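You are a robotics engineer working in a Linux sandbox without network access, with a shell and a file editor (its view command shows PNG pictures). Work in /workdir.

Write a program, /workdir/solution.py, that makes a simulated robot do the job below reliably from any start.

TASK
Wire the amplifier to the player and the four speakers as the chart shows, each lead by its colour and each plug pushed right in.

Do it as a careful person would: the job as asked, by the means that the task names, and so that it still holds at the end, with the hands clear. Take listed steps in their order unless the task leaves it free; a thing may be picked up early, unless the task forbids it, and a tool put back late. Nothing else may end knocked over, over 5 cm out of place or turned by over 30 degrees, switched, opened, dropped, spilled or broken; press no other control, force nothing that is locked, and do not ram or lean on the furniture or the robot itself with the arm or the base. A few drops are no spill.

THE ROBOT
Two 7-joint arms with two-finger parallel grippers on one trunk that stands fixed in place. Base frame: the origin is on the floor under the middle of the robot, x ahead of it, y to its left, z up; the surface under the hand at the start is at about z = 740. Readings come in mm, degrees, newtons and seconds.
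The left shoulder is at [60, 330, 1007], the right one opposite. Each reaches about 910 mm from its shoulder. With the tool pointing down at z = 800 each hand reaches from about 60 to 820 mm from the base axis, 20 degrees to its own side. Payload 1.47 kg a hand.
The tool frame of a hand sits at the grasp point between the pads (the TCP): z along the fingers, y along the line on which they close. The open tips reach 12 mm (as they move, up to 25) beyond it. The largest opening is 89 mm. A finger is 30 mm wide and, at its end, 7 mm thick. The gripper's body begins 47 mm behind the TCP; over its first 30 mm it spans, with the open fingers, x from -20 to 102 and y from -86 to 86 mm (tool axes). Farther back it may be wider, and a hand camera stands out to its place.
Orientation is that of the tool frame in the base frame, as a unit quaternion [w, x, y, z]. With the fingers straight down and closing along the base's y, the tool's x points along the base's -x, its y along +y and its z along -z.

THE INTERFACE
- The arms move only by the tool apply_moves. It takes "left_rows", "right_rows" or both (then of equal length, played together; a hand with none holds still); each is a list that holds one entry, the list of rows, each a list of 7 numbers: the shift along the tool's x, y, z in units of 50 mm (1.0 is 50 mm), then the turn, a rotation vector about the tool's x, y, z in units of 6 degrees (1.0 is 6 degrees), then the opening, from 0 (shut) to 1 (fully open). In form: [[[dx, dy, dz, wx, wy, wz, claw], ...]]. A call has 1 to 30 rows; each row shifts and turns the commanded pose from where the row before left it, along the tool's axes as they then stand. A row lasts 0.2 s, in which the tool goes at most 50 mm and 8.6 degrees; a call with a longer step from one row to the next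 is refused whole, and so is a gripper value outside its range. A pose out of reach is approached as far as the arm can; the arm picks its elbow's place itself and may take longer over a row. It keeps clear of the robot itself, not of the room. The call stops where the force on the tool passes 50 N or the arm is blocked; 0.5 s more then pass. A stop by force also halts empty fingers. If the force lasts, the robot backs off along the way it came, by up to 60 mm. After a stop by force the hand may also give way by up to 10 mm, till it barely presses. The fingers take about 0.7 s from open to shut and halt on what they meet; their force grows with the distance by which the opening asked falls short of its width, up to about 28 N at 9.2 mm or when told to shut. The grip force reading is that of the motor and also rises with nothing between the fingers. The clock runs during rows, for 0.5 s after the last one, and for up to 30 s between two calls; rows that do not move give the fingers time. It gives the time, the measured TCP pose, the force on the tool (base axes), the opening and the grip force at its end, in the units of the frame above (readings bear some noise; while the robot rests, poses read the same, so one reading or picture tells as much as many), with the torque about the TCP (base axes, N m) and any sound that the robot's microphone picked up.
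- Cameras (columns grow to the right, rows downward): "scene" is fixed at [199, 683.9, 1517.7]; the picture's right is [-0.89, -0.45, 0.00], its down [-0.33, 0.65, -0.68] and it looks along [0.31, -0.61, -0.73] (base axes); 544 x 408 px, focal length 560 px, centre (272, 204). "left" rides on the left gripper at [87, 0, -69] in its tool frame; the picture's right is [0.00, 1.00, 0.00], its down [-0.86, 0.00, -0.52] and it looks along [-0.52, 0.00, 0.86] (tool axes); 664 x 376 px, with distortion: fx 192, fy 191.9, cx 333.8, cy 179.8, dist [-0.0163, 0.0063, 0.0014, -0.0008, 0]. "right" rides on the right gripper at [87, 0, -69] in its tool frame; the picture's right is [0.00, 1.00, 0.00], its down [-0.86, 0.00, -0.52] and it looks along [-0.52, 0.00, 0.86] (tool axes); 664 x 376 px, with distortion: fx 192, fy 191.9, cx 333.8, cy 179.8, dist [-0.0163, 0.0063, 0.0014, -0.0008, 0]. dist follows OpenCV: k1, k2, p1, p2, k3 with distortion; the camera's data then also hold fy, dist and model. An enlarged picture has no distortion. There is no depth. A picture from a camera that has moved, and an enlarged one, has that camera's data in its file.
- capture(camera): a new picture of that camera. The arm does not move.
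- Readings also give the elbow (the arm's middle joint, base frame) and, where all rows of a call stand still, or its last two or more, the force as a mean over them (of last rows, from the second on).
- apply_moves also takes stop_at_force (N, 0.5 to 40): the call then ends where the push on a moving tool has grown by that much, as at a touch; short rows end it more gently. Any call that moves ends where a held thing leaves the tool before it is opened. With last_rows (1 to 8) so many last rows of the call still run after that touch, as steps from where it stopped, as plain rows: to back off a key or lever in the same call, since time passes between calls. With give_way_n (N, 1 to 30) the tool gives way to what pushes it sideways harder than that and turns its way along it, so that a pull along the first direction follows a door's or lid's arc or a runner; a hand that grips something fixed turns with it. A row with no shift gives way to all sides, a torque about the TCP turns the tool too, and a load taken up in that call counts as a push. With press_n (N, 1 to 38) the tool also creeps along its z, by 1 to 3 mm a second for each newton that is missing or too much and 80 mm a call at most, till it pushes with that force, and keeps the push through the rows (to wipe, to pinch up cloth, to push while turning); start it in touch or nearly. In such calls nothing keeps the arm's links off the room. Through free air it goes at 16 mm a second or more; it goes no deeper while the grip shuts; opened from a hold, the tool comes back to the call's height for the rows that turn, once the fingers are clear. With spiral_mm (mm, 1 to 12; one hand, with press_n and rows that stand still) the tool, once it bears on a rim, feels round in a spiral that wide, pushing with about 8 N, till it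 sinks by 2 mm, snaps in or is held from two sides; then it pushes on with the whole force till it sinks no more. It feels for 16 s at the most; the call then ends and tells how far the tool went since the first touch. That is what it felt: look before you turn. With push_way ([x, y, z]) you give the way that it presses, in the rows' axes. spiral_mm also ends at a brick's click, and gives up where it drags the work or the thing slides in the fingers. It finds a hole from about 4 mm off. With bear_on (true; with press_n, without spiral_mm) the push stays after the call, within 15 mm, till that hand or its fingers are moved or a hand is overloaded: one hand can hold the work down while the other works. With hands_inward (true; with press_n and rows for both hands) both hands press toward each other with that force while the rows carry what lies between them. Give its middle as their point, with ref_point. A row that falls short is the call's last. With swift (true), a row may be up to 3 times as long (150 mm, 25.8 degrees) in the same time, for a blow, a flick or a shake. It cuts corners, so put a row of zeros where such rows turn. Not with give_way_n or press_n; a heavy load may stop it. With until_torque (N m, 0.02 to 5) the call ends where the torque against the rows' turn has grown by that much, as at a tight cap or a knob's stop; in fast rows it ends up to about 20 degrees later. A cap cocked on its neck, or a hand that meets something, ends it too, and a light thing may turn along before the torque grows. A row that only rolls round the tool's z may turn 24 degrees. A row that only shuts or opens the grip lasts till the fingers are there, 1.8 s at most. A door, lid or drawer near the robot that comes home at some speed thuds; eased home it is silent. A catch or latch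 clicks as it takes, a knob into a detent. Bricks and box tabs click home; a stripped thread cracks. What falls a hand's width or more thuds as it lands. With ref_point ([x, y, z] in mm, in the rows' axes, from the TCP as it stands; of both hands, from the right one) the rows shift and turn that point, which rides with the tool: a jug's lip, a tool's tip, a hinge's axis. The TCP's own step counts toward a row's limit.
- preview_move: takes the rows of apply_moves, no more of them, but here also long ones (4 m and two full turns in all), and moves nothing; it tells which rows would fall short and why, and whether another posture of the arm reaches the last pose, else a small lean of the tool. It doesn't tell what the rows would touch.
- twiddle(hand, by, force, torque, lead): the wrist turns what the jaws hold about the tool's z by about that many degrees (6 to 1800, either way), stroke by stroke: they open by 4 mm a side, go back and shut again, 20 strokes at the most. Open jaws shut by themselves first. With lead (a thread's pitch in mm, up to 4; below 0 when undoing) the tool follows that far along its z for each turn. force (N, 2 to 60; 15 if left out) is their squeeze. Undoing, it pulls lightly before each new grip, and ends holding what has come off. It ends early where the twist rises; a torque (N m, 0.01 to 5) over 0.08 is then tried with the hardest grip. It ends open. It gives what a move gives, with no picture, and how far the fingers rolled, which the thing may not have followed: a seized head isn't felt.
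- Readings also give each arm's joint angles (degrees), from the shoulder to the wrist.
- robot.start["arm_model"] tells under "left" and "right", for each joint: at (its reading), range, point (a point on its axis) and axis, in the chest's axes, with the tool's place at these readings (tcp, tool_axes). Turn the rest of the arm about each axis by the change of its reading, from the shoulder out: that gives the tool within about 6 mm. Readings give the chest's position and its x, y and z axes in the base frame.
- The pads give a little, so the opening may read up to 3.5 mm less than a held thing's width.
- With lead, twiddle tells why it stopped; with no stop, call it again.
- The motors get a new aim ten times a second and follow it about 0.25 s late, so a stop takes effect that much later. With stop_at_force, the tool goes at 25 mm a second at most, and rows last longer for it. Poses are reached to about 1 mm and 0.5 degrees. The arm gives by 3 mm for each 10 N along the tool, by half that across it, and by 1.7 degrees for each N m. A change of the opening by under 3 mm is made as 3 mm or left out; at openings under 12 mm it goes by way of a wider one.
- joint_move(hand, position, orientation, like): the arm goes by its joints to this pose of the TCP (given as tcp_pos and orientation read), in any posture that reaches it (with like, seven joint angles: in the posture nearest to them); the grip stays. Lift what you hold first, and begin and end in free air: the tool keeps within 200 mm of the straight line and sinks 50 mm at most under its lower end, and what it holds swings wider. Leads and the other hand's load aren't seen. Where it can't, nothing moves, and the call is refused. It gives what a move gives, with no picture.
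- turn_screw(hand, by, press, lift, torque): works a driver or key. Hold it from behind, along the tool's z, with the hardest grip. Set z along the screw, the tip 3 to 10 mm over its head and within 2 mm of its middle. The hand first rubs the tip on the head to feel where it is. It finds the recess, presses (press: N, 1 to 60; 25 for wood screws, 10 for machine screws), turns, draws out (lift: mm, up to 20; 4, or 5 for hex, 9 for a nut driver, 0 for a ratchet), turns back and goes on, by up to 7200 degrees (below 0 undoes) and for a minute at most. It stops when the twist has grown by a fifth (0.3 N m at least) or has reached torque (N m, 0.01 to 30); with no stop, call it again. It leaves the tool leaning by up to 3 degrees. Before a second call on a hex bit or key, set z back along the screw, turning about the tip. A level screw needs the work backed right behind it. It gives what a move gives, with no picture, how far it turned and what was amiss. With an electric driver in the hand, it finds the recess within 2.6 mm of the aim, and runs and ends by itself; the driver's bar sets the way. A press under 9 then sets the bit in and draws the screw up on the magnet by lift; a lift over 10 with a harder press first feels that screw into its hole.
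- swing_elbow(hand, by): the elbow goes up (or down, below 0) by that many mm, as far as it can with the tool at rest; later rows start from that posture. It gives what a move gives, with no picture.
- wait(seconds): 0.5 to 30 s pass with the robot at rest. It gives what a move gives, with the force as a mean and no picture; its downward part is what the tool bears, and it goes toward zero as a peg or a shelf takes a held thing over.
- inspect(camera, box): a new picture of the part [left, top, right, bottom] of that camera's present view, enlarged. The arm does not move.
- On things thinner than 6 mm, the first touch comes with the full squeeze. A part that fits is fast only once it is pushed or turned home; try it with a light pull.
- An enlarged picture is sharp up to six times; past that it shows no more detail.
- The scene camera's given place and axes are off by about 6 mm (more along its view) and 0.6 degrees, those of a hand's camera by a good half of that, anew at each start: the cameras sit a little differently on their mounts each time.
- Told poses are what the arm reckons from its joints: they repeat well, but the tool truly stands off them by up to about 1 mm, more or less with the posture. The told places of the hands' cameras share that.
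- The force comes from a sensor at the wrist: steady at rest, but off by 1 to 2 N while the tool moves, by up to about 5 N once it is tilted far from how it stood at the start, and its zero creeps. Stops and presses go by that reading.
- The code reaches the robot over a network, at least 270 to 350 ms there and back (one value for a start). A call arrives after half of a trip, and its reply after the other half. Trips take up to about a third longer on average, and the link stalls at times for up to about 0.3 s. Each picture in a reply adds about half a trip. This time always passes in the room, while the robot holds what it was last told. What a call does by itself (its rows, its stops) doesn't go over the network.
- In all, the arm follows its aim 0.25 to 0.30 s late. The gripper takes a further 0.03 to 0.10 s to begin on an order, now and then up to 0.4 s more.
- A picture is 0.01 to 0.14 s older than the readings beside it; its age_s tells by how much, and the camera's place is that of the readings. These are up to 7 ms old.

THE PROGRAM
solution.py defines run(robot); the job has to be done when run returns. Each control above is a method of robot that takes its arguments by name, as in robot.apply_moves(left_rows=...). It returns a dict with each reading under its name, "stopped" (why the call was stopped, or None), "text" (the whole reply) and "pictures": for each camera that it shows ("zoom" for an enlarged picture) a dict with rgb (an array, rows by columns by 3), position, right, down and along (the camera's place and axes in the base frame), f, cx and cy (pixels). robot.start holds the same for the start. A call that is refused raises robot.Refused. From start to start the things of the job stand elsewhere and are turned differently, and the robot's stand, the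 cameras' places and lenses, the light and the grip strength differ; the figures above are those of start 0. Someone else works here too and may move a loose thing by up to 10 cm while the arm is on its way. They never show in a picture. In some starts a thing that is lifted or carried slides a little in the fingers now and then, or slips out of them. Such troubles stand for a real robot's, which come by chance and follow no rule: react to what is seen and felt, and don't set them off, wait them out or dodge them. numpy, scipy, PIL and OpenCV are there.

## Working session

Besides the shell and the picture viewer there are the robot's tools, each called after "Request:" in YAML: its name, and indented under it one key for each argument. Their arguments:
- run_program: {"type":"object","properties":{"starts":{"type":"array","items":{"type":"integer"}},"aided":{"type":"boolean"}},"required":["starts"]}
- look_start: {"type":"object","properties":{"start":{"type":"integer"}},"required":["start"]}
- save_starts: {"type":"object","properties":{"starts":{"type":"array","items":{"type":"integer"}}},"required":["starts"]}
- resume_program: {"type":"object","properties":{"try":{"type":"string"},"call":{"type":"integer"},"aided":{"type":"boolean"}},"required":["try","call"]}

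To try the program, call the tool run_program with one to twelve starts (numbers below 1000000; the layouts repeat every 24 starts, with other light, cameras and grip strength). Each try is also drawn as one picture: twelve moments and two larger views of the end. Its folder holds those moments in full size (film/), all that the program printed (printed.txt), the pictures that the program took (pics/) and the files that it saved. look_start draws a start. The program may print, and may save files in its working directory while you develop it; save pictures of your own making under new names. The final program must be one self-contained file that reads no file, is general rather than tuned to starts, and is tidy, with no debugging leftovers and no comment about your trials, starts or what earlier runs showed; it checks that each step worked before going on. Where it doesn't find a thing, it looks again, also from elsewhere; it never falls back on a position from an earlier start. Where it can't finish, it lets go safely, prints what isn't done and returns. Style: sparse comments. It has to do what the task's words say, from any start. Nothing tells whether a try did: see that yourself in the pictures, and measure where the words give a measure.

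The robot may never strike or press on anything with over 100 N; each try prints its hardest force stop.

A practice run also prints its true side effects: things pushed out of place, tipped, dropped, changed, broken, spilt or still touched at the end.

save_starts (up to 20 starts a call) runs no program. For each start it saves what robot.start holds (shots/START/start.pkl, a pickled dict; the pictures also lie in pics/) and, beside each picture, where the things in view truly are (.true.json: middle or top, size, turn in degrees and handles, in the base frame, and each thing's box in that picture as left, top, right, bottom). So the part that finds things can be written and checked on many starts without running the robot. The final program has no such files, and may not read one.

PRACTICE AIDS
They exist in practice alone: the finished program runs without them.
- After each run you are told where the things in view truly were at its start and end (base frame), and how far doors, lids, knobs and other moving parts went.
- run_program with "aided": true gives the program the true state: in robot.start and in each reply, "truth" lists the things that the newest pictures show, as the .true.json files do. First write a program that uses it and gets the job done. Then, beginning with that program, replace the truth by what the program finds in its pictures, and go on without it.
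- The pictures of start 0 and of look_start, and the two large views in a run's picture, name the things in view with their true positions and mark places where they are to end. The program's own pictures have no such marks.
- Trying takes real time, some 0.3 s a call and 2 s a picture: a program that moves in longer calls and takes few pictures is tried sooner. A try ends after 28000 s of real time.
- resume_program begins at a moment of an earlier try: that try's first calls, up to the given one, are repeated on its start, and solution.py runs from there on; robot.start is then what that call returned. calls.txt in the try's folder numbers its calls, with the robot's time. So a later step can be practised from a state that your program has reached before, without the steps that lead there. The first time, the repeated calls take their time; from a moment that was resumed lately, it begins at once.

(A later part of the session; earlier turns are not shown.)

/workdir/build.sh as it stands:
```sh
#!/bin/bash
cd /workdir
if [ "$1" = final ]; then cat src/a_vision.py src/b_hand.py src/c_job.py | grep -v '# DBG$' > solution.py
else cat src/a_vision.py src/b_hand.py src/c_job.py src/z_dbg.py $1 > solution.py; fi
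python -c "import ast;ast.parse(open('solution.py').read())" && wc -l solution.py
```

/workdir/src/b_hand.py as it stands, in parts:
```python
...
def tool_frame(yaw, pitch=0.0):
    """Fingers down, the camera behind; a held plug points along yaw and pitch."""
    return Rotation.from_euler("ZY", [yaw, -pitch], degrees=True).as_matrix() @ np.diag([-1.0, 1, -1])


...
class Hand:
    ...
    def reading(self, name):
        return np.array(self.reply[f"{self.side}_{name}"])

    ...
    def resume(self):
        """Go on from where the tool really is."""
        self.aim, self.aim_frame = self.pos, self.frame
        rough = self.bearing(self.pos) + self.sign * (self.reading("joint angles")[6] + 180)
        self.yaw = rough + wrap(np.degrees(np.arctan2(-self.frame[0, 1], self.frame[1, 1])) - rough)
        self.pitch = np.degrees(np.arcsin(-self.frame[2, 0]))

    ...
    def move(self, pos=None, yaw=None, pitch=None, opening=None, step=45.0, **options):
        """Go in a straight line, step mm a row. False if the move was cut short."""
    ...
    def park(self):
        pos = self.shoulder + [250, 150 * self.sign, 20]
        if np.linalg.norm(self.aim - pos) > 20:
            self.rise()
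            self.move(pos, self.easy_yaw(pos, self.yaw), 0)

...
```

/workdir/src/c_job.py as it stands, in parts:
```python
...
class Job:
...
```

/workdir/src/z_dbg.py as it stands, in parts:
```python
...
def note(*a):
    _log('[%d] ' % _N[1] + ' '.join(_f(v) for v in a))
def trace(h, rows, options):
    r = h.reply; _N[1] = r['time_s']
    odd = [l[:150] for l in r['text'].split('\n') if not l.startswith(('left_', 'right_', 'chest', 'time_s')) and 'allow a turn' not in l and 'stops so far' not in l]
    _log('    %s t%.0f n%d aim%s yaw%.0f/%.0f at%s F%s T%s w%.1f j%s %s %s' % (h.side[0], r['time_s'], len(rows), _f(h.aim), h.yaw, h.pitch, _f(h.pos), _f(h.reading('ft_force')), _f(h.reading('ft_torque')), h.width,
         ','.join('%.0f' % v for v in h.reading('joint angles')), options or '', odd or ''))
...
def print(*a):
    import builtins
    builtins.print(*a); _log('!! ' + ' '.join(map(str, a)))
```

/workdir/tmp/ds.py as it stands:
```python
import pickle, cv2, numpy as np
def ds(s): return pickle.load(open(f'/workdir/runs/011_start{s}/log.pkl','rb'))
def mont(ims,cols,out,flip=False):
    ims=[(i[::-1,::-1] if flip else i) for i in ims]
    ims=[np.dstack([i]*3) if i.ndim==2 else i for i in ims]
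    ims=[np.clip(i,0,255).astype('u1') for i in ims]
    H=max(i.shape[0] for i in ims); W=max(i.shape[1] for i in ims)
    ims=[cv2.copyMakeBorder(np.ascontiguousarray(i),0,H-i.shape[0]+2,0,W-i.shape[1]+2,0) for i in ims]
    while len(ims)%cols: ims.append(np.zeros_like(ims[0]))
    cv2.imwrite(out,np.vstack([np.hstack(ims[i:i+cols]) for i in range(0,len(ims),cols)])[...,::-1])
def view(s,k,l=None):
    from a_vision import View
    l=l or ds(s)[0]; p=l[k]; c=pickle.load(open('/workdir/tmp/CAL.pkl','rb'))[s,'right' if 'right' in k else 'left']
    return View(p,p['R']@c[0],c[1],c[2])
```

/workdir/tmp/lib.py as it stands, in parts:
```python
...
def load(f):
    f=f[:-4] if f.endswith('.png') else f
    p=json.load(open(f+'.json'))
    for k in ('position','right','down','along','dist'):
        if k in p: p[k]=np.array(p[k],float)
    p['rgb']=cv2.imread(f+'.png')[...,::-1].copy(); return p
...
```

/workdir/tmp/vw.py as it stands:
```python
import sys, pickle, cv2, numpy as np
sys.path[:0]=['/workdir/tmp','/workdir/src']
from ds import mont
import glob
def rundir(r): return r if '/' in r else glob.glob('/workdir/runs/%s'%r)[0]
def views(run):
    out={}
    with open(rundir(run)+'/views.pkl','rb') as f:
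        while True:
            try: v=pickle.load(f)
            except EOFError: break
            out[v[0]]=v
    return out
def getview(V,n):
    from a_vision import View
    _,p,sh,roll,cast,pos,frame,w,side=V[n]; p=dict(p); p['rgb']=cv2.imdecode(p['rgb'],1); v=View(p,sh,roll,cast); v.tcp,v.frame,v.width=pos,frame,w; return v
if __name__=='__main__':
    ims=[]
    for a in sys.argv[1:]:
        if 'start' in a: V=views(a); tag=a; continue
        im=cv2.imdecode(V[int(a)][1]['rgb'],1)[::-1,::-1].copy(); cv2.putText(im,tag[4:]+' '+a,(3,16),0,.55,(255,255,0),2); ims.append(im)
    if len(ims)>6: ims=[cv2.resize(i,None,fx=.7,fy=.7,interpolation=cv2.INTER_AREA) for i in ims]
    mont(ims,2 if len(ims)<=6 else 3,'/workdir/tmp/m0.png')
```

View /workdir/tmp/m0.png

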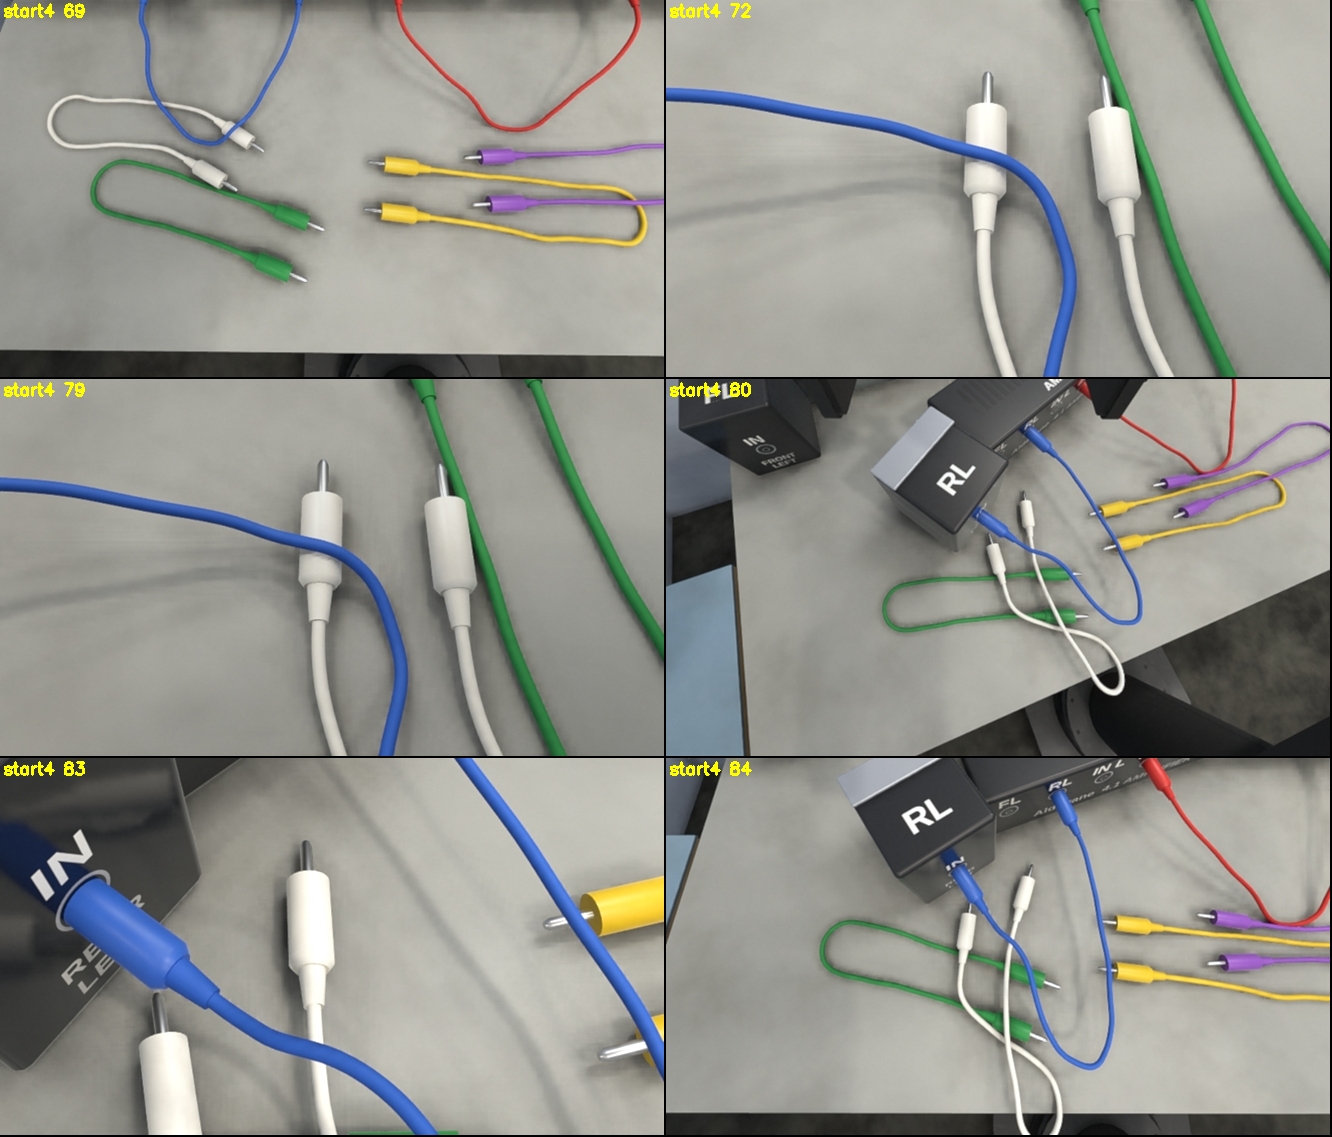

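```bash
cd /workdir && grep -v '^    [lr] ' runs/015_start10/log.txt | sed 's/stopped in row.*//' | tr '\n' ' ' | sed 's/    view /v/g; s/\[[0-9]*\] search/\n&/g; s/\[[0-9]*\] locate [^[]*//g' | cut -c1-420 | sed 's/\[[0-9]*\] grip [^[v]*v/v/; s/measure [a-z]* ([^)]*) ([^)]*)/m/' | awk 'NR<=3 || NR%2==0' | cut -c1-300
```

```text
[4] calibrated right (0.79,-2.00,2.94) (0,0,-0.37) (1.00,0.99,1.01) 0.47 [10] calibrated left (2.32,3.7,-1.46) (0,0,0.86) (0.99,1.00,1.01) 0.28 v1 [14] survey AMPLIFIER(478.1,140.5,-1.31,0.91) RL(482.3,333.5,-1.77,0.94) FL(375.2,359.7,29.0,0.96) v2 [19] survey AMPLIFIER(485.3,144.2,-1.58,0.90) PLAYE
[134] search blue (((401.9,158.8),-90.0,1.22),((437.9,154.8),-90.0,1.22)) v7 v8 v9 [147] m ((439.2,157.1,749.8),-96.1,1.44,0.76) [147] grip 2.18 left (263.9,8,18,False,True,False) !! Setback: a finger landed on something v10 
[164] search blue (((435.9,158.8),-100.0,1.22),((398.9,160.8),-100.0,1.21)) v11 v12 v13 [173] m ((432.5,152.3,749.9),-95.6,-0.98,0.71) [173] grip 0.05 left (264.4,12,23,False,True,False) !! Setback: a finger landed on something v14 
[194] search blue (((434.9,156.8),-100.0,1.22),((398.9,161.8),-100.0,1.21)) v15 v16 v17 [203] m ((432.4,150.7,750.3),-94.6,-3.2,0.71) [203] grip 1.48 left (265.4,29,23,False,False,False) !! Setback: a finger landed on something v18 
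[255] search blue (((434.9,156.8),-100.0,1.22),((398.9,160.8),-100.0,1.21)) v23 v24 v25 [263] m ((432.2,151.0,749.8),-95.0,-2.18,0.71) [263] grip 0.05 left (265.0,12,23,False,True,False) !! Setback: a finger landed on something v26 
[315] search blue (((435.9,158.3),-100.0,1.22),((398.9,160.3),-100.0,1.21)) v31 v32 v33 [323] m ((432.6,152.6,749.6),-95.9,-0.28,0.71) [323] grip 0.05 left (264.1,12,23,False,True,False) !! Setback: a finger landed on something v34 
[373] search blue (((435.9,158.8),-100.0,1.22),((398.9,160.8),-100.0,1.22)) v39 v40 v41 [381] m ((432.8,152.5,749.1),-95.7,-1.10,0.70) [381] grip 1.51 left (264.3,29,23,False,False,False) !! Setback: a finger landed on something v42 
[426] search red (((386.9,47.7),80.0,1.22),((422.9,41.7),80.0,1.21)) v47 v48 v49 [434] m ((420.1,36.4,749.8),78.6,1.02,0.69) [434] grip 0.05 left (78.6,12,23,False,True,False) !! Setback: the fingers closed to 9.6 mm v50 
[473] search red (((386.9,48.2),80.0,1.22),((419.9,43.2),80.0,1.22)) v55 v56 v57 [481] m ((416.7,38.1,750.2),79.4,0.78,0.70) [481] grip 0.05 left (79.4,12,23,False,True,False) !! Setback: the fingers closed to 0.0 mm v58 
[519] search red (((386.9,48.7),80.0,1.22),((417.9,42.7),80.0,1.21)) v63 v64 v65 [527] m ((415.6,38.3,749.9),78.4,1.92,0.70) [527] grip 1.48 left (78.4,29,23,False,False,False) !! Setback: the fingers closed to 0.0 mm v66 
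[565] search red (((386.9,48.2),80.0,1.22),((420.9,43.2),80.0,1.18)) v71 v72 v73 [575] m ((418.8,39.1,749.2),75.6,1.39,0.70) [575] grip 0.05 left (75.6,12,23,False,True,False) !! Setback: the fingers closed to 8.3 mm v74 
[612] search white (((348.9,212.7),-80.0,1.58),((312.9,205.7),-80.0,1.55)) v79 v80 v81 [625] m ((347.1,205.5,746.6),-76.5,-6.8,0.56) [625] grip 0.27 right (-78.1,12,23,False,True,False) [632] held (-12.5,0.00,20.8) v82 [639] sight (-0.07,-4.8,0.00) 0.72 slip 1.20 0.71 [644] depth 9.6 [647] depth 15.
[708] search yellow (((363.9,122.2),100.0,1.21),((328.9,116.2),100.0,1.20)) v91 v92 v93 [722] m ((364.5,122.7,747.3),97.9,2.92,0.87) [722] grip 0.66 right (-262.5,12,23,True,True,False) [733] held (-10.5,0.00,22.7) v94 [742] sight (-0.78,-1.32,0.00) 0.62 slip 2.80 0.92 [747] depth 4.2 [766] depth 8.
[857] search yellow (((327.9,71.2),90.0,1.20)) v103 v104 v105 [866] m ((328.5,65.8,750.7),85.6,1.99,0.75) [866] grip 0.00 left (85.6,12,23,False,True,False) !! Setback: the fingers closed to 0.0 mm v106 
[904] search yellow (((326.9,72.2),90.0,1.19)) v111 v112 v113 [912] m ((326.9,64.2,750.3),85.2,1.50,0.73) [912] grip 0.00 left (85.2,12,23,False,True,False) !! Setback: the fingers closed to 8.3 mm v114 
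[951] search yellow (((328.9,67.2),80.0,1.20)) v119 v120 v121 [959] m ((326.8,63.6,749.8),84.2,3.9,0.73) [959] grip 1.48 left (84.2,29,23,False,False,False) !! Setback: the fingers closed to 0.0 mm v122 
[998] search yellow (((323.9,69.2),90.0,1.21)) v127 v128 v129 [1007] m ((323.9,62.6,750.6),86.0,1.55,0.74) [1007] grip 0.00 left (86.0,12,23,False,True,False) !! Setback: the fingers closed to 0.0 mm v130 
[1084] search green (((430.4,359.1),-30.0,1.19),((317.4,293.1),-80.0,1.17)) v136 [1105] pushed FL 486.0  v137 
[1131] search green (((433.9,357.1),-30.0,1.20),((313.9,289.1),-80.0,1.15)) v142 v143 v144 [1138] m ((430.8,358.9,750.8),-31.5,1.28,0.67) [1138] grip 0.00 left (328.5,12,23,False,True,False) !! Setback: the fingers closed to 9.0 mm v145 
[1173] search green (((438.9,361.6),-30.0,1.16),((313.9,289.6),-80.0,1.16)) v150 v151 v152 [1181] m ((435.7,363.1,750.1),-34.6,0.20,0.68) [1181] grip 0.00 left (325.4,12,23,False,True,False) !! Setback: the fingers closed to 9.9 mm v153 
[1218] search green (((442.9,367.1),-30.0,1.18),((313.9,290.1),-80.0,1.16)) v158 v159 v160 [1227] m ((439.2,369.2,750.8),-34.3,0.98,0.71) [1227] grip 1.48 left (325.7,29,23,False,False,False) !! Setback: the fingers closed to 0.0 mm v161 
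[1270] search purple (((231.9,29.6),90.0,1.23),((266.9,32.6),70.0,1.20)) v166 v167 v168 [1288] m ((270.1,31.3,746.6),74.8,1.04,0.88) [1288] grip 0.14 right (-285.2,12,23,False,True,False) [1296] held (-11.5,-0.00,21.4) v169 [1306] sight (-0.27,-0.25,0.00) 0.50 slip -1.20 0.82 [1310] depth 8.3 [1313]
[1392] search purple (((409.4,56.1),50.0,0.74)) v177 
[1411] search purple (((462.9,37.8),20.0,0.78)) v180 
[1416] search purple () v182 
[1424] search purple (((467.9,69.0),-180.0,0.86)) v184 
[1435] search purple () v186 v187 v188 !! Setback: the purple plug is not where it was v189 
[1449] search purple (((463.9,30.0),20.0,0.78)) v191 
[1458] search purple () v193 
[1466] search purple () v195 
[1485] search purple (((464.9,34.0),20.0,0.78)) v200 
[1489] search purple () v202 
[1500] search purple (((466.9,69.0),-180.0,0.82)) v204 
[1511] search purple () v206 v207 v208 !! Setback: the purple plug is not where it was v209 
[1525] search purple (((463.9,30.0),20.0,0.77)) v211 
[1535] search purple () v213 
[1543] search purple () v215 
[1561] search purple (((463.9,33.0),20.0,0.78)) v220 
[1566] search purple () v222 
[1577] search purple (((467.9,69.0),-180.0,0.85)) v224 
[1588] search purple () v226 v227 v228 !! Setback: the purple plug is not where it was v229 
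[1603] search purple (((445.9,25.0),40.0,0.77)) v231 
[1613] search purple () v233 
[1623] search purple () v235 
```

```bash
cd /workdir && ls runs/015_start10/pics | head -8; python - <<'EOF'
import cv2,sys,glob,numpy as np
sys.path[:0]=['tmp','src']
from ds import mont
from vw import *
ims=[]
for r in ('015_start10','015_start1'):
    fs=sorted(f for f in glob.glob('runs/%s/pics/*zoom*.png'%r))[:2]
    print(fs)
    ims+= [cv2.imread(f)[::-1,::-1,::-1].copy() for f in fs]
V=views('015_start10')
ims+=[cv2.imdecode(V[n][1]['rgb'],1)[::-1,::-1].copy() for n in (176,177)]
mont(ims,2,'tmp/m0.png')
EOF
```

```text
000_left.json
000_left.png
000_right.json
000_right.png
000_scene.json
000_scene.png
003_zoom.json
003_zoom.png
['runs/015_start10/pics/003_zoom.png', 'runs/015_start10/pics/007_zoom.png']
['runs/015_start1/pics/003_zoom.png', 'runs/015_start1/pics/007_zoom.png']
```

View /workdir/tmp/m0.png

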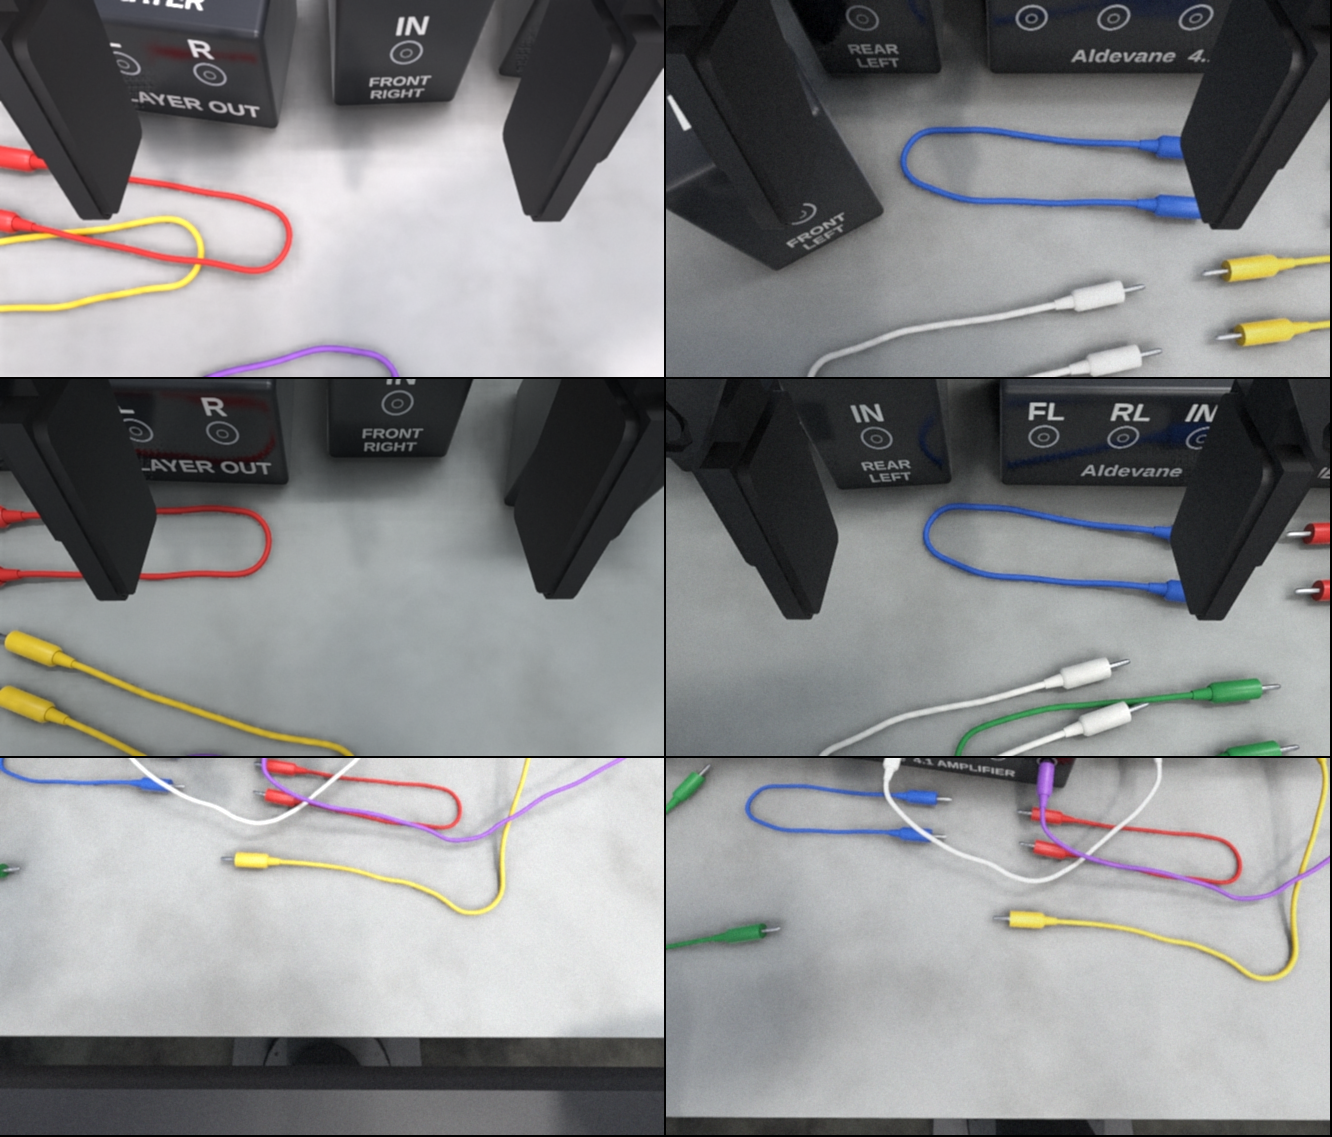

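```bash
cd /workdir && awk '/^\[1296\]/{p=1} /^\[1392\]/{p=0} p' runs/015_start10/log.txt | sed 's/stopped in row \([0-9]*\) ([a-z]* hand): the force on the tool changed.*/STOP \1/; s/ T([^)]*)//' | grep -v 'n[0-9]* aim([0-9.,-]*,\(8[89]\|9\)[0-9]*\.[0-9])' | cut -c1-240 | head -50;  awk '/^\[733\]/{p=1} /^\[857\]/{p=0} p' runs/015_start10/log.txt | sed 's/stopped in row \([0-9]*\) ([a-z]* hand): the force on the tool changed.*/STOP \1/; s/ T([^)]*)//' | cut -c1-260 | head -30
```

```text
[1296] held (-11.5,-0.00,21.4)
    r t1299 n4 aim(266.9,20.3,828.4) yaw-285/0 at(267.1,20.1,828.6) F(0.40,0.10,0.60) w12.2 j-34,-34,92,138,46,51,131  
    r t1303 n16 aim(426.1,-279.9,828.4) yaw-360/0 at(424.2,-280.2,827.3) F(0.20,0.40,0.40) w12.2 j-74,-33,83,146,46,50,154  
    r t1304 n1 aim(424.2,-280.2,827.3) yaw-366/0 at(424.5,-280.4,827.2) F(0.10,-0.20,0.70) w12.2 j-74,-34,83,145,47,50,159  
    r t1306 n6 aim(434.1,-279.9,806.4) yaw-360/0 at(433.9,-280.1,806.7) F(0.30,0.10,0.80) w12.2 j-82,-32,92,144,47,46,153 {'stop_at_force': 6} 
    view 169
[1306] sight (-0.27,-0.25,0.00) 0.50 slip -1.20 0.82
    r t1308 n2 aim(445.1,-280.0,806.3) yaw-360/0 at(445.1,-279.4,806.4) F(0.20,0.30,0.80) w12.2 j-86,-32,95,142,47,46,153  
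    r t1311 n10 aim(445.1,-279.7,806.3) yaw-360/0 at(457.5,-280.4,806.7) F(-9.6,-0.60,5.6) w12.2 j-90,-33,98,139,47,47,153 {'press_n': 10, 'push_way': [-1, 0, 0]} 
[1310] depth 8.3
    r t1314 n9 aim(457.5,-280.4,806.7) yaw-360/-0 at(464.2,-280.6,806.4) F(-21.5,0.70,5.2) w12.2 j-94,-34,100,136,46,50,154 {'press_n': 20, 'push_way': [-1, 0, 0], 'give_way_n': 1.5} ['heard: snap']
[1313] depth 14.2
    r t1316 n6 aim(464.2,-280.6,806.4) yaw-360/-3 at(463.7,-280.1,806.3) F(-2.50,0.20,-0.80) w12.2 j-92,-33,99,137,47,48,153 {'press_n': 1, 'push_way': [-1, 0, 0], 'give_way_n': 1} 
    r t1317 n1 aim(463.7,-280.1,806.3) yaw-360/-1 at(465.1,-280.6,807.3) F(0.50,0.10,0.80) w23.7 j-92,-33,99,138,47,48,153  
    r t1318 n2 aim(459.7,-280.1,865.0) yaw-360/-1 at(460.0,-280.4,866.0) F(0.60,0.00,1.10) w23.7 j-79,-33,83,136,41,57,156  
    view 170
[1318] gap purple -0.20 0.58 1.00 ring (-0.57,0.35,0.00) 0.21
[1318] RESULT purple (RR,0.00) True -0.20
    view 171
[1328] search purple (((238.4,0.10),110.0,1.22))
    view 172
[1331] locate AMPLIFIER (487.7,137.3,0.41) 0.94
[1331] grip 0.00 left (110.0,12,23,False,True,False)
    r t1338 n15 aim(309.9,-480.2,1027.0) yaw-41/0 at(309.6,-478.9,1026.5) F(0.20,0.20,0.80) w88.3 j6,-44,-27,139,-19,81,-150  
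    view 173
    view 174
[1343] measure purple (238.4,0.10,746.0) (235.0,-1.59,750.0) ((236.0,-1.53,750.2),107.2,0.99,0.73)
[1343] grip 0.00 left (107.2,12,23,False,True,False)
    l t1348 n3 aim(239.6,-13.3,792.9) yaw107/1 at(239.2,-13.5,793.1) F(0.00,-0.20,-1.10) w23.7 j8,7,54,145,-11,32,-2  
    l t1350 n8 aim(239.6,-13.3,770.9) yaw107/1 at(240.1,-13.3,770.2) F(0.60,-0.10,-0.60) w23.7 j11,13,49,145,-20,29,4 {'stop_at_force': 4} 
    l t1352 n1 aim(239.8,-13.3,770.6) yaw107/1 at(239.8,-13.1,770.0) F(0.50,0.00,-0.90) w11.2 j11,13,49,145,-20,29,4  
[1351] held (-11.8,0.00,20.1)
    l t1353 n3 aim(239.8,-13.3,827.1) yaw107/1 at(239.5,-12.7,826.8) F(0.50,-0.10,-0.90) w11.2 j6,-2,57,144,3,38,-12  
    l t1357 n16 aim(427.6,31.9,827.1) yaw0/0 at(427.7,32.0,826.9) F(0.20,-0.30,-0.90) w11.2 j-12,20,52,126,-23,44,-124  
    l t1359 n6 aim(435.6,31.9,805.1) yaw0/0 at(435.2,30.8,804.9) F(0.20,-0.20,-1.10) w11.2 j-9,24,48,125,-27,42,-121 {'stop_at_force': 6} 
    view 175
[1359] sight (0.36,1.53,0.00) 0.77 slip -1.60 0.40
    l t1361 n3 aim(447.8,34.1,805.1) yaw0/0 at(445.0,33.7,803.9) F(-3.8,0.70,0.40) w11.2 j-9,26,48,123,-28,43,-122  
    l t1364 n10 aim(447.8,34.1,805.1) yaw0/0 at(445.2,33.5,803.5) F(-9.3,1.50,1.30) w11.2 j-9,26,48,123,-28,44,-123 {'press_n': 10, 'push_way': [-1, 0, 0]} 
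[1364] depth -6.6
    l t1366 n1 aim(437.2,33.4,803.5) yaw0/-0 at(442.1,33.2,804.8) F(-0.20,-0.20,-1.20) w11.2 j-9,25,48,124,-27,42,-123  
    l t1379 n5 aim(442.1,33.2,804.8) yaw0/-0 at(456.6,31.1,810.8) F(-0.50,-0.60,-2.20) w11.2 j-8,28,48,119,-26,47,-124 {'press_n': 12, 'push_way': [-1, 0, 0], 'spiral_mm': 5} ['the left tool went since the first touch: [11.4, -1.7, 7.2]', '
[1379] depth 4.2
    l t1380 n1 aim(438.6,31.0,810.8) yaw1/-2 at(441.4,33.2,810.0) F(3.7,1.10,-3.8) w11.2 j-10,25,49,122,-25,45,-124  
[1380] lay down 0.82 (380.7,93.3,766.1) 0.00
    l t1382 n1 aim(438.6,31.0,815.0) yaw1/-2 at(438.7,33.7,810.6) F(2.50,1.20,-9.9) w11.2 j-10,25,50,122,-25,45,-124  
    l t1384 n5 aim(380.7,93.3,815.0) yaw0/0 at(398.9,73.9,815.4) F(-0.10,-0.20,-0.80) w0.0 j-21,12,57,137,-16,38,-131  ['stopped in row 4 (left hand): the held thing left the tool; the commanded pose is now the measured one']
!! Setback: the left hand was held up
    l t1385 n1 aim(398.9,73.9,815.4) yaw0/-1 at(398.9,74.1,815.1) F(-0.20,-0.30,-0.70) w0.0 j-21,12,57,137,-16,38,-131  
    l t1388 n10 aim(398.9,74.0,768.0) yaw0/-1 at(398.6,74.0,768.3) F(0.50,-0.40,-0.60) w0.0 j-13,21,48,137,-28,33,-122 {'stop_at_force': 3} 
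[733] held (-10.5,0.00,22.7)
    r t736 n4 aim(366.0,112.8,829.7) yaw-263/-0 at(366.2,112.9,829.2) F(0.20,-0.20,0.50) w11.2 j-95,-27,147,110,19,48,125  
    r t740 n15 aim(427.3,-175.9,829.7) yaw-362/0 at(428.2,-176.3,829.6) F(0.10,-0.10,0.40) w11.2 j-68,-27,91,140,39,47,175  
    r t741 n1 aim(427.7,-176.0,829.6) yaw-368/0 at(428.2,-176.6,829.2) F(0.00,-0.10,0.30) w11.2 j-68,-36,90,139,48,52,175  
    r t743 n6 aim(435.3,-175.9,807.7) yaw-362/0 at(435.3,-175.4,807.5) F(0.10,-0.20,0.40) w11.2 j-74,-38,97,138,52,51,166 {'stop_at_force': 6} 
    view 94
[742] sight (-0.78,-1.32,0.00) 0.62 slip 2.80 0.92
    r t744 n2 aim(441.8,-177.9,807.9) yaw-362/0 at(442.0,-177.9,807.6) F(0.10,0.20,0.40) w11.2 j-77,-38,98,137,52,51,166  
    r t747 n10 aim(441.9,-177.9,807.8) yaw-362/0 at(450.1,-178.0,806.5) F(-10.2,0.60,3.2) w11.2 j-80,-39,100,135,52,52,165 {'press_n': 10, 'push_way': [-1, 0, 0]} 
[747] depth 4.2
    r t748 n1 aim(442.1,-177.7,806.5) yaw-362/-1 at(446.6,-178.5,807.4) F(0.00,-0.20,0.30) w11.2 j-78,-39,98,136,52,52,166  
    r t766 n5 aim(446.6,-178.5,807.4) yaw-362/-1 at(455.6,-176.5,800.1) F(-8.7,-5.4,5.4) w11.2 j-83,-42,102,132,52,55,166 {'press_n': 12, 'push_way': [-1, 0, 0], 'spiral_mm': 5} ['the right tool went since the first touch: [5.6, 1.8, -6.2]']
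[766] depth 8.9
    r t769 n9 aim(455.6,-176.5,800.1) yaw-363/-2 at(456.2,-177.5,800.9) F(-19.8,-0.10,1.30) w11.2 j-85,-41,103,130,51,57,166 {'press_n': 20, 'push_way': [-1, 0, 0], 'give_way_n': 1.5} 
[768] depth 8.8
    r t771 n9 aim(456.2,-177.5,800.9) yaw-361/-4 at(456.9,-177.4,800.9) F(-25.9,-0.70,1.70) w11.2 j-86,-41,103,130,51,58,165 {'press_n': 26, 'push_way': [-1, 0, 0], 'give_way_n': 1.5} 
[771] depth 9.2
    r t774 n6 aim(456.9,-177.4,800.9) yaw-361/-5 at(456.1,-178.1,800.8) F(-2.20,-0.50,-3.0) w11.2 j-84,-41,102,132,52,55,165 {'press_n': 1, 'push_way': [-1, 0, 0], 'give_way_n': 1} 
    r t776 n1 aim(456.1,-178.1,800.8) yaw-361/-3 at(456.2,-178.0,800.9) F(0.20,0.10,0.60) w24.0 j-84,-41,102,132,52,55,165  
    r t777 n2 aim(452.1,-178.1,865.0) yaw-361/-3 at(452.2,-177.2,865.6) F(0.20,-0.30,0.40) w24.0 j-73,-39,88,131,45,62,169  
    view 95
[777] gap yellow 10.8 0.76 1.00 ring (0.04,0.30,0.00) 0.44
[777] RESULT yellow (FR,0.00) False 10.8
    r t779 n1 aim(431.2,-177.6,865.2) yaw-361/0 at(431.9,-177.7,865.6) F(-0.10,-0.20,0.60) w21.1 j-65,-43,82,136,50,62,166  
    r t781 n3 aim(431.2,-177.6,820.0) yaw-361/0 at(431.9,-177.8,820.1) F(0.10,-0.40,0.80) w21.1 j-71,-42,92,138,55,56,164  
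    r t783 n5 aim(431.2,-177.6,806.0) yaw-361/0 at(430.9,-177.5,806.6) F(0.40,0.00,0.70) w21.1 j-73,-43,95,138,57,54,163 {'stop_at_force': 5} 
    r t784 n1 aim(431.1,-177.6,806.2) yaw-361/0 at(430.5,-177.6,806.5) F(-0.50,-0.40,0.70) w6.1 j-73,-43,95,138,56,54,164  
    r t787 n9 aim(431.1,-177.6,806.2) yaw-361/0 at(435.3,-177.5,805.2) F(-19.2,-1.40,5.0) w6.1 j-77,-43,97,135,55,57,163 {'press_n': 18, 'push_way': [-1, 0, 0], 'give_way_n': 1.5} 
    r t789 n9 aim(435.3,-177.5,805.2) yaw-361/-3 at(440.2,-178.0,806.3) F(-25.4,0.30,5.6) w6.4 j-84,-43,100,130,52,63,164 {'press_n': 28, 'push_way': [-1, 0, 0], 'give_way_n': 1.5} 
    r t792 n9 aim(440.2,-178.0,806.3) yaw-361/-7 at(444.1,-177.9,807.7) F(-32.5,0.50,9.2) w6.4 j-91,-44,104,124,49,71,165 {'press_n': 37, 'push_way': [-1, 0, 0], 'give_way_n': 1.5} 
```

```bash
cd /workdir && python - <<'EOF'
import pickle,numpy as np
d=pickle.load(open('shots/0/start.pkl','rb'))
for s in ('left','right'):
    m=d['arm_model'][s]
    for k,v in m.items(): print(s,k,np.round(np.array(v),2).tolist() if not isinstance(v,str) else v)
EOF
cat > tmp/kin.py <<'EOF'

def run(robot):
    job = Job(robot)
    h = job.hands[0]
    job.hands[1].park()
    def jm(pos, yaw, like):
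        q = np.roll(Rotation.from_matrix(tool_frame(yaw)).as_quat(), 1)
        t0 = _time.time()
        try:
            h.reply = robot.joint_move(hand='left', position=list(map(float, pos)), orientation=q.tolist(), like=like)
        except robot.Refused as e:
            note('refused', str(e)); return
        h.resume(); trace(h, [], 'JM %s %.1f' % (like, _time.time() - t0)); note('elbow', h.reading('elbow'))
    def pv(*poses):
        rows = []; p, f = h.aim, h.aim_frame
        for pos, yaw in poses:
            g = tool_frame(yaw); pos = np.array(pos, float)
            rows.append(np.r_[f.T @ (pos - p) / 50, Rotation.from_matrix(f.T @ g).as_rotvec(degrees=True) / 6, 0.2].tolist()); p, f = pos, g
        t0 = _time.time()
        r = robot.preview_move(left_rows=[rows])
        note('preview', round(_time.time() - t0, 1), list(r.keys()), r['text'][:600])
    def route(*poses):
        pv(*poses)
        for pos, yaw in poses: h.move(pos, yaw)
    R = [((400, 150, 850), 270), ((400, 150, 890), 270), ((530, 240, 890), 360), ((545, 240, 865), 360), ((545, 240, 960), 360)]
    for like in ([28, 0, 0, 130, 0, 50, 118], [-50, -40, 85, 135, 40, 55, 90], [90, 40, -85, 135, 40, 55, 90]):
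        jm((400, 150, 960), 270, like)
        route(*R)
    jm((400, 150, 960), 0, [28, 0, 0, 130, 0, 50, -150])
    jm((400, 150, 960), 270, [28, 0, 0, 130, 0, 50, 118])
    pv(((400, 150, 850), 270), ((450, 30, 850), 360), ((450, 30, 850), 420))
    h.move((400, 300, 900), 340, stop_at_force=6)
    h.move(None, 270, stop_at_force=6)
EOF
./build.sh tmp/kin.py
```

```text
left at [76.39, -41.22, -42.29, 121.71, -26.36, 91.07, -138.52]
left range [[-175.0, 175.0], [-116.0, 118.0], [-175.0, 175.0], [-3.0, 181.0], [-175.0, 175.0], [-95.0, 178.0], [-175.0, 175.0]]
left point [[60.0, 330.0, 0.0], [60.0, 330.0, 0.0], [14.6, 517.6, 220.4], [55.8, 497.6, 246.0], [334.2, 297.5, 322.0], [334.2, 297.5, 322.0], [391.2, 247.2, 225.1]]
left axis [[0.0, 0.0, -1.0], [0.97, 0.24, 0.0], [0.16, -0.64, -0.75], [0.6, 0.67, -0.44], [-0.75, 0.66, -0.02], [0.66, 0.75, 0.0], [-0.0, -0.0, 1.0]]
1138 solution.pyTraceback (most recent call last):
    return bound(*args, **kwds)
numpy._core._exceptions._UFuncOutputCastingError: Cannot cast ufunc 'multiply' output from dtype('float64') to dtype('bool') with casting rule 'same_kind'

During handling of the above exception, another exception occurred:

Traceback (most recent call last):
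  File "<stdin>", line 5, in <module>
numpy._core._exceptions._UFuncOutputCastingError: Cannot cast ufunc 'multiply' output from dtype('float64') to dtype('bool') with casting rule 'same_kind'
```

Request:
run_program:
  starts: [4]

```text
start 4: the program ran to its end; ended at 70 s after 27 calls; force stops 0; side effects: none; picture: runs/018_start4/film.png
truly, at the start (base frame, mm): white audio lead middle [458.0, 347.0, 743.0]; white jack plug middle [443.0, 247.0, 746.0], turned 146.0 degrees; white jack plug middle [413.0, 267.0, 746.0], turned 147.0 degrees; red audio lead middle [487.0, -136.0, 743.0]; red jack plug middle [519.0, -41.0, 746.0], turned -9.0 degrees; red jack plug middle [484.0, -36.0, 746.0], turned 172.0 degrees; green audio lead middle [393.0, 297.0, 743.0]; green jack plug middle [382.0, 198.0, 746.0], turned 161.0 degrees; green jack plug middle [348.0, 210.0, 746.0], turned 160.0 degrees; blue audio lead middle [525.0, 179.0, 743.0]; blue jack plug middle [522.0, 80.0, 746.0], turned 169.0 degrees; blue jack plug middle [487.0, 88.0, 746.0], turned 169.0 degrees; yellow audio lead middle [391.0, 7.0, 742.0]; yellow jack plug middle [421.0, 115.0, 746.0], turned -7.0 degrees; yellow jack plug middle [386.0, 119.0, 746.0], turned 174.0 degrees; purple audio lead middle [417.0, -89.0, 743.0]
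truly, at the end (base frame, mm): white audio lead middle [458.0, 347.0, 743.0]; white jack plug middle [443.0, 247.0, 746.0], turned 146.0 degrees; white jack plug middle [413.0, 267.0, 746.0], turned 147.0 degrees; red audio lead middle [487.0, -136.0, 743.0]; red jack plug middle [519.0, -41.0, 746.0], turned -9.0 degrees; red jack plug middle [484.0, -36.0, 746.0], turned 172.0 degrees; green audio lead middle [393.0, 297.0, 743.0]; green jack plug middle [382.0, 198.0, 746.0], turned 161.0 degrees; green jack plug middle [348.0, 210.0, 746.0], turned 160.0 degrees; blue audio lead middle [525.0, 179.0, 743.0]; blue jack plug middle [522.0, 80.0, 746.0], turned 169.0 degrees; blue jack plug middle [487.0, 88.0, 746.0], turned 169.0 degrees; yellow audio lead middle [391.0, 7.0, 742.0]; yellow jack plug middle [421.0, 115.0, 746.0], turned -7.0 degrees; yellow jack plug middle [386.0, 119.0, 746.0], turned 174.0 degrees; purple audio lead middle [417.0, -89.0, 743.0]
```

```bash
cd /workdir && sed 's/ F([^)]*) T([^)]*)//' runs/018_start4/log.txt | cut -c1-420; python - <<'EOF'
import pickle,numpy as np
d=pickle.load(open('shots/0/start.pkl','rb'))
for s in ('left','right'):
    m=d['arm_model'][s]
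    for k,v in m.items():
        if s=='right' or k not in('at','range','point','axis'): print(s,k,v)
EOF
```

```text
    r t3 n9 aim(309.8,-480.0,1027.0) yaw-41/0 at(309.1,-479.9,1026.9) w88.8 j39,-62,-44,136,-38,96,-128  
    l t9 n0 aim(399.6,150.2,959.6) yaw270/-0 at(399.6,150.2,959.6) w88.8 j25,-16,3,134,1,61,117 JM [28, 0, 0, 130, 0, 50, 118] 3.8 
[9] elbow (32.9,338.9,1303.0)
[9] preview 0.40 (stopped,text,every row is in reach,pictures) every row is in reach
    l t11 n3 aim(400.0,150.0,850.0) yaw270/-0 at(400.2,149.1,850.1) w88.8 j24,-5,4,144,1,41,118  
    l t12 n1 aim(400.0,150.0,890.0) yaw270/-0 at(400.0,149.7,891.3) w88.8 j24,-10,4,141,1,49,117  
    l t16 n13 aim(530.0,240.0,890.0) yaw360/-0 at(530.8,240.0,890.0) w88.8 j75,18,-68,121,21,54,175  
    l t17 n1 aim(545.0,240.0,865.0) yaw360/-0 at(545.3,240.0,864.9) w88.8 j68,24,-62,118,27,54,171  
    l t19 n3 aim(545.0,240.0,960.0) yaw360/-0 at(545.4,239.6,960.2) w88.8 j84,29,-86,110,31,70,168  
    l t22 n0 aim(399.9,150.2,960.1) yaw270/-0 at(399.9,150.2,960.1) w88.8 j-41,-34,60,132,31,70,92 JM [-50, -40, 85, 135, 40, 55, 90] 2.4 
[22] elbow (-18.1,201.9,1264.2)
[22] preview 0.40 (stopped,text,every row is in reach,pictures) every row is in reach
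    l t24 n3 aim(400.0,150.0,850.0) yaw270/-0 at(400.4,150.3,850.0) w88.8 j-51,-26,79,142,34,48,92  
    l t25 n1 aim(400.0,150.0,890.0) yaw270/-0 at(400.3,149.8,889.5) w88.8 j-45,-30,69,140,34,56,92  
    l t29 n13 aim(530.0,240.0,890.0) yaw360/-0 at(530.9,239.6,890.4) w88.8 j-95,-41,94,119,45,66,159  
    l t30 n1 aim(545.0,240.0,865.0) yaw360/-0 at(545.5,239.1,864.8) w88.8 j-100,-43,100,117,48,64,157  
    l t31 n3 aim(545.0,240.0,960.0) yaw360/-0 at(544.6,240.2,960.8) w88.8 j-94,-38,88,110,40,75,161  
    l t37 n0 aim(399.7,149.7,960.4) yaw270/-0 at(399.7,149.7,960.4) w88.8 j131,44,-116,132,40,76,85 JM [90, 40, -85, 135, 40, 55, 90] 3.3 
[36] elbow (-25.0,159.0,1236.1)
[36] preview 0.50 (stopped,text,every row is in reach,pictures) every row is in reach
    l t39 n3 aim(400.0,150.0,850.0) yaw270/-0 at(399.9,149.9,849.3) w88.8 j123,40,-98,141,49,58,82  
    l t40 n1 aim(400.0,150.0,890.0) yaw270/-0 at(400.4,150.8,890.4) w88.8 j128,42,-106,138,45,64,83  
    l t43 n13 aim(530.0,240.0,890.0) yaw360/-0 at(530.4,239.4,890.1) w88.8 j85,53,-91,117,55,75,152  
    l t44 n1 aim(545.0,240.0,865.0) yaw360/-0 at(545.4,240.2,864.8) w88.8 j81,54,-86,116,58,72,152  
    l t46 n3 aim(545.0,240.0,960.0) yaw360/-0 at(544.4,240.5,960.4) w88.8 j84,48,-96,109,49,82,156  
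    l t53 n0 aim(400.0,150.2,959.9) yaw0/-0 at(400.0,150.2,959.9) w88.8 j45,-16,-16,134,-5,62,-148 JM [28, 0, 0, 130, 0, 50, -150] 4.1 
[52] elbow (46.2,363.8,1302.0)
    l t59 n0 aim(399.9,150.0,959.5) yaw270/0 at(399.9,150.0,959.5) w88.8 j24,-16,4,135,1,61,117 JM [28, 0, 0, 130, 0, 50, 118] 4.1 
[59] elbow (32.1,339.1,1302.8)
[59] preview 0.80 (stopped,text,left hand would fall short,pictures) left hand would fall short: row 3 (row 3: joint 7 at its end (1 is at the shoulder); short by 0.0 mm and 54.0 degrees; another posture of the arm reaches the last pose)
    l t67 n11 aim(400.0,300.0,900.0) yaw340/0 at(399.4,300.2,900.4) w88.8 j6,-20,-1,149,-0,51,165 {'stop_at_force': 6} 
    l t70 n10 aim(399.8,300.1,900.2) yaw270/0 at(399.7,300.2,900.8) w88.8 j18,-20,-12,148,-5,52,99 {'stop_at_force': 6} 
left slides [False, False, False, False, False, False, False]
left tcp [391.3, 247.2, 75.3]
left tool_axes [[-1.0, -0.0004, -0.0008], [-0.0004, 1.0, 0.0001], [0.0008, 0.0001, -1.0]]
right at [35.66, -10.27, 3.86, 113.4, 0.69, 76.74, -140.75]
right range [[-175.0, 175.0], [-116.0, 118.0], [-175.0, 175.0], [-3.0, 181.0], [-175.0, 175.0], [-95.0, 178.0], [-175.0, 175.0]]
right point [[60.0, -330.0, 0.0], [60.0, -330.0, 0.0], [17.6, -360.4, 288.3], [57.4, -327.5, 297.6], [328.5, -104.4, 295.2], [328.5, -104.4, 295.2], [387.5, -56.2, 198.3]]
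right axis [[0.0, 0.0, 1.0], [-0.583, 0.8125, 0.0], [-0.1448, -0.1039, 0.984], [-0.6354, 0.7721, -0.012], [0.7536, 0.6167, -0.2276], [-0.6334, 0.7739, -0.0003], [0.0016, 0.0009, -1.0]]
right slides [False, False, False, False, False, False, False]
right tcp [387.7, -56.0, 48.5]
right tool_axes [[-1.0, -0.0008, -0.0016], [-0.0008, 1.0, 0.0009], [0.0016, 0.0009, -1.0]]
```

```bash
cd /workdir && grep -B1 sight runs/015_start1/log.txt | grep -v '^--' | tr '\n' ' ' | sed 's/    view/\n/g' | head -5; python tmp/vw.py 015_start10 93 94 95 82 015_start4 66 68
```

```text
 80 [628] sight (0.39,-2.29,0.00) 0.52 slip 1.00 0.71 
 106 [797] sight (-2.79,0.19,0.00) 0.48 slip -0.40 0.78 
 116 [865] sight (-1.35,-0.25,0.00) 0.45 slip -1.00 0.97 
 122 [913] sight (-3.6,0.51,0.00) 0.47 slip 0.40 0.59 
```

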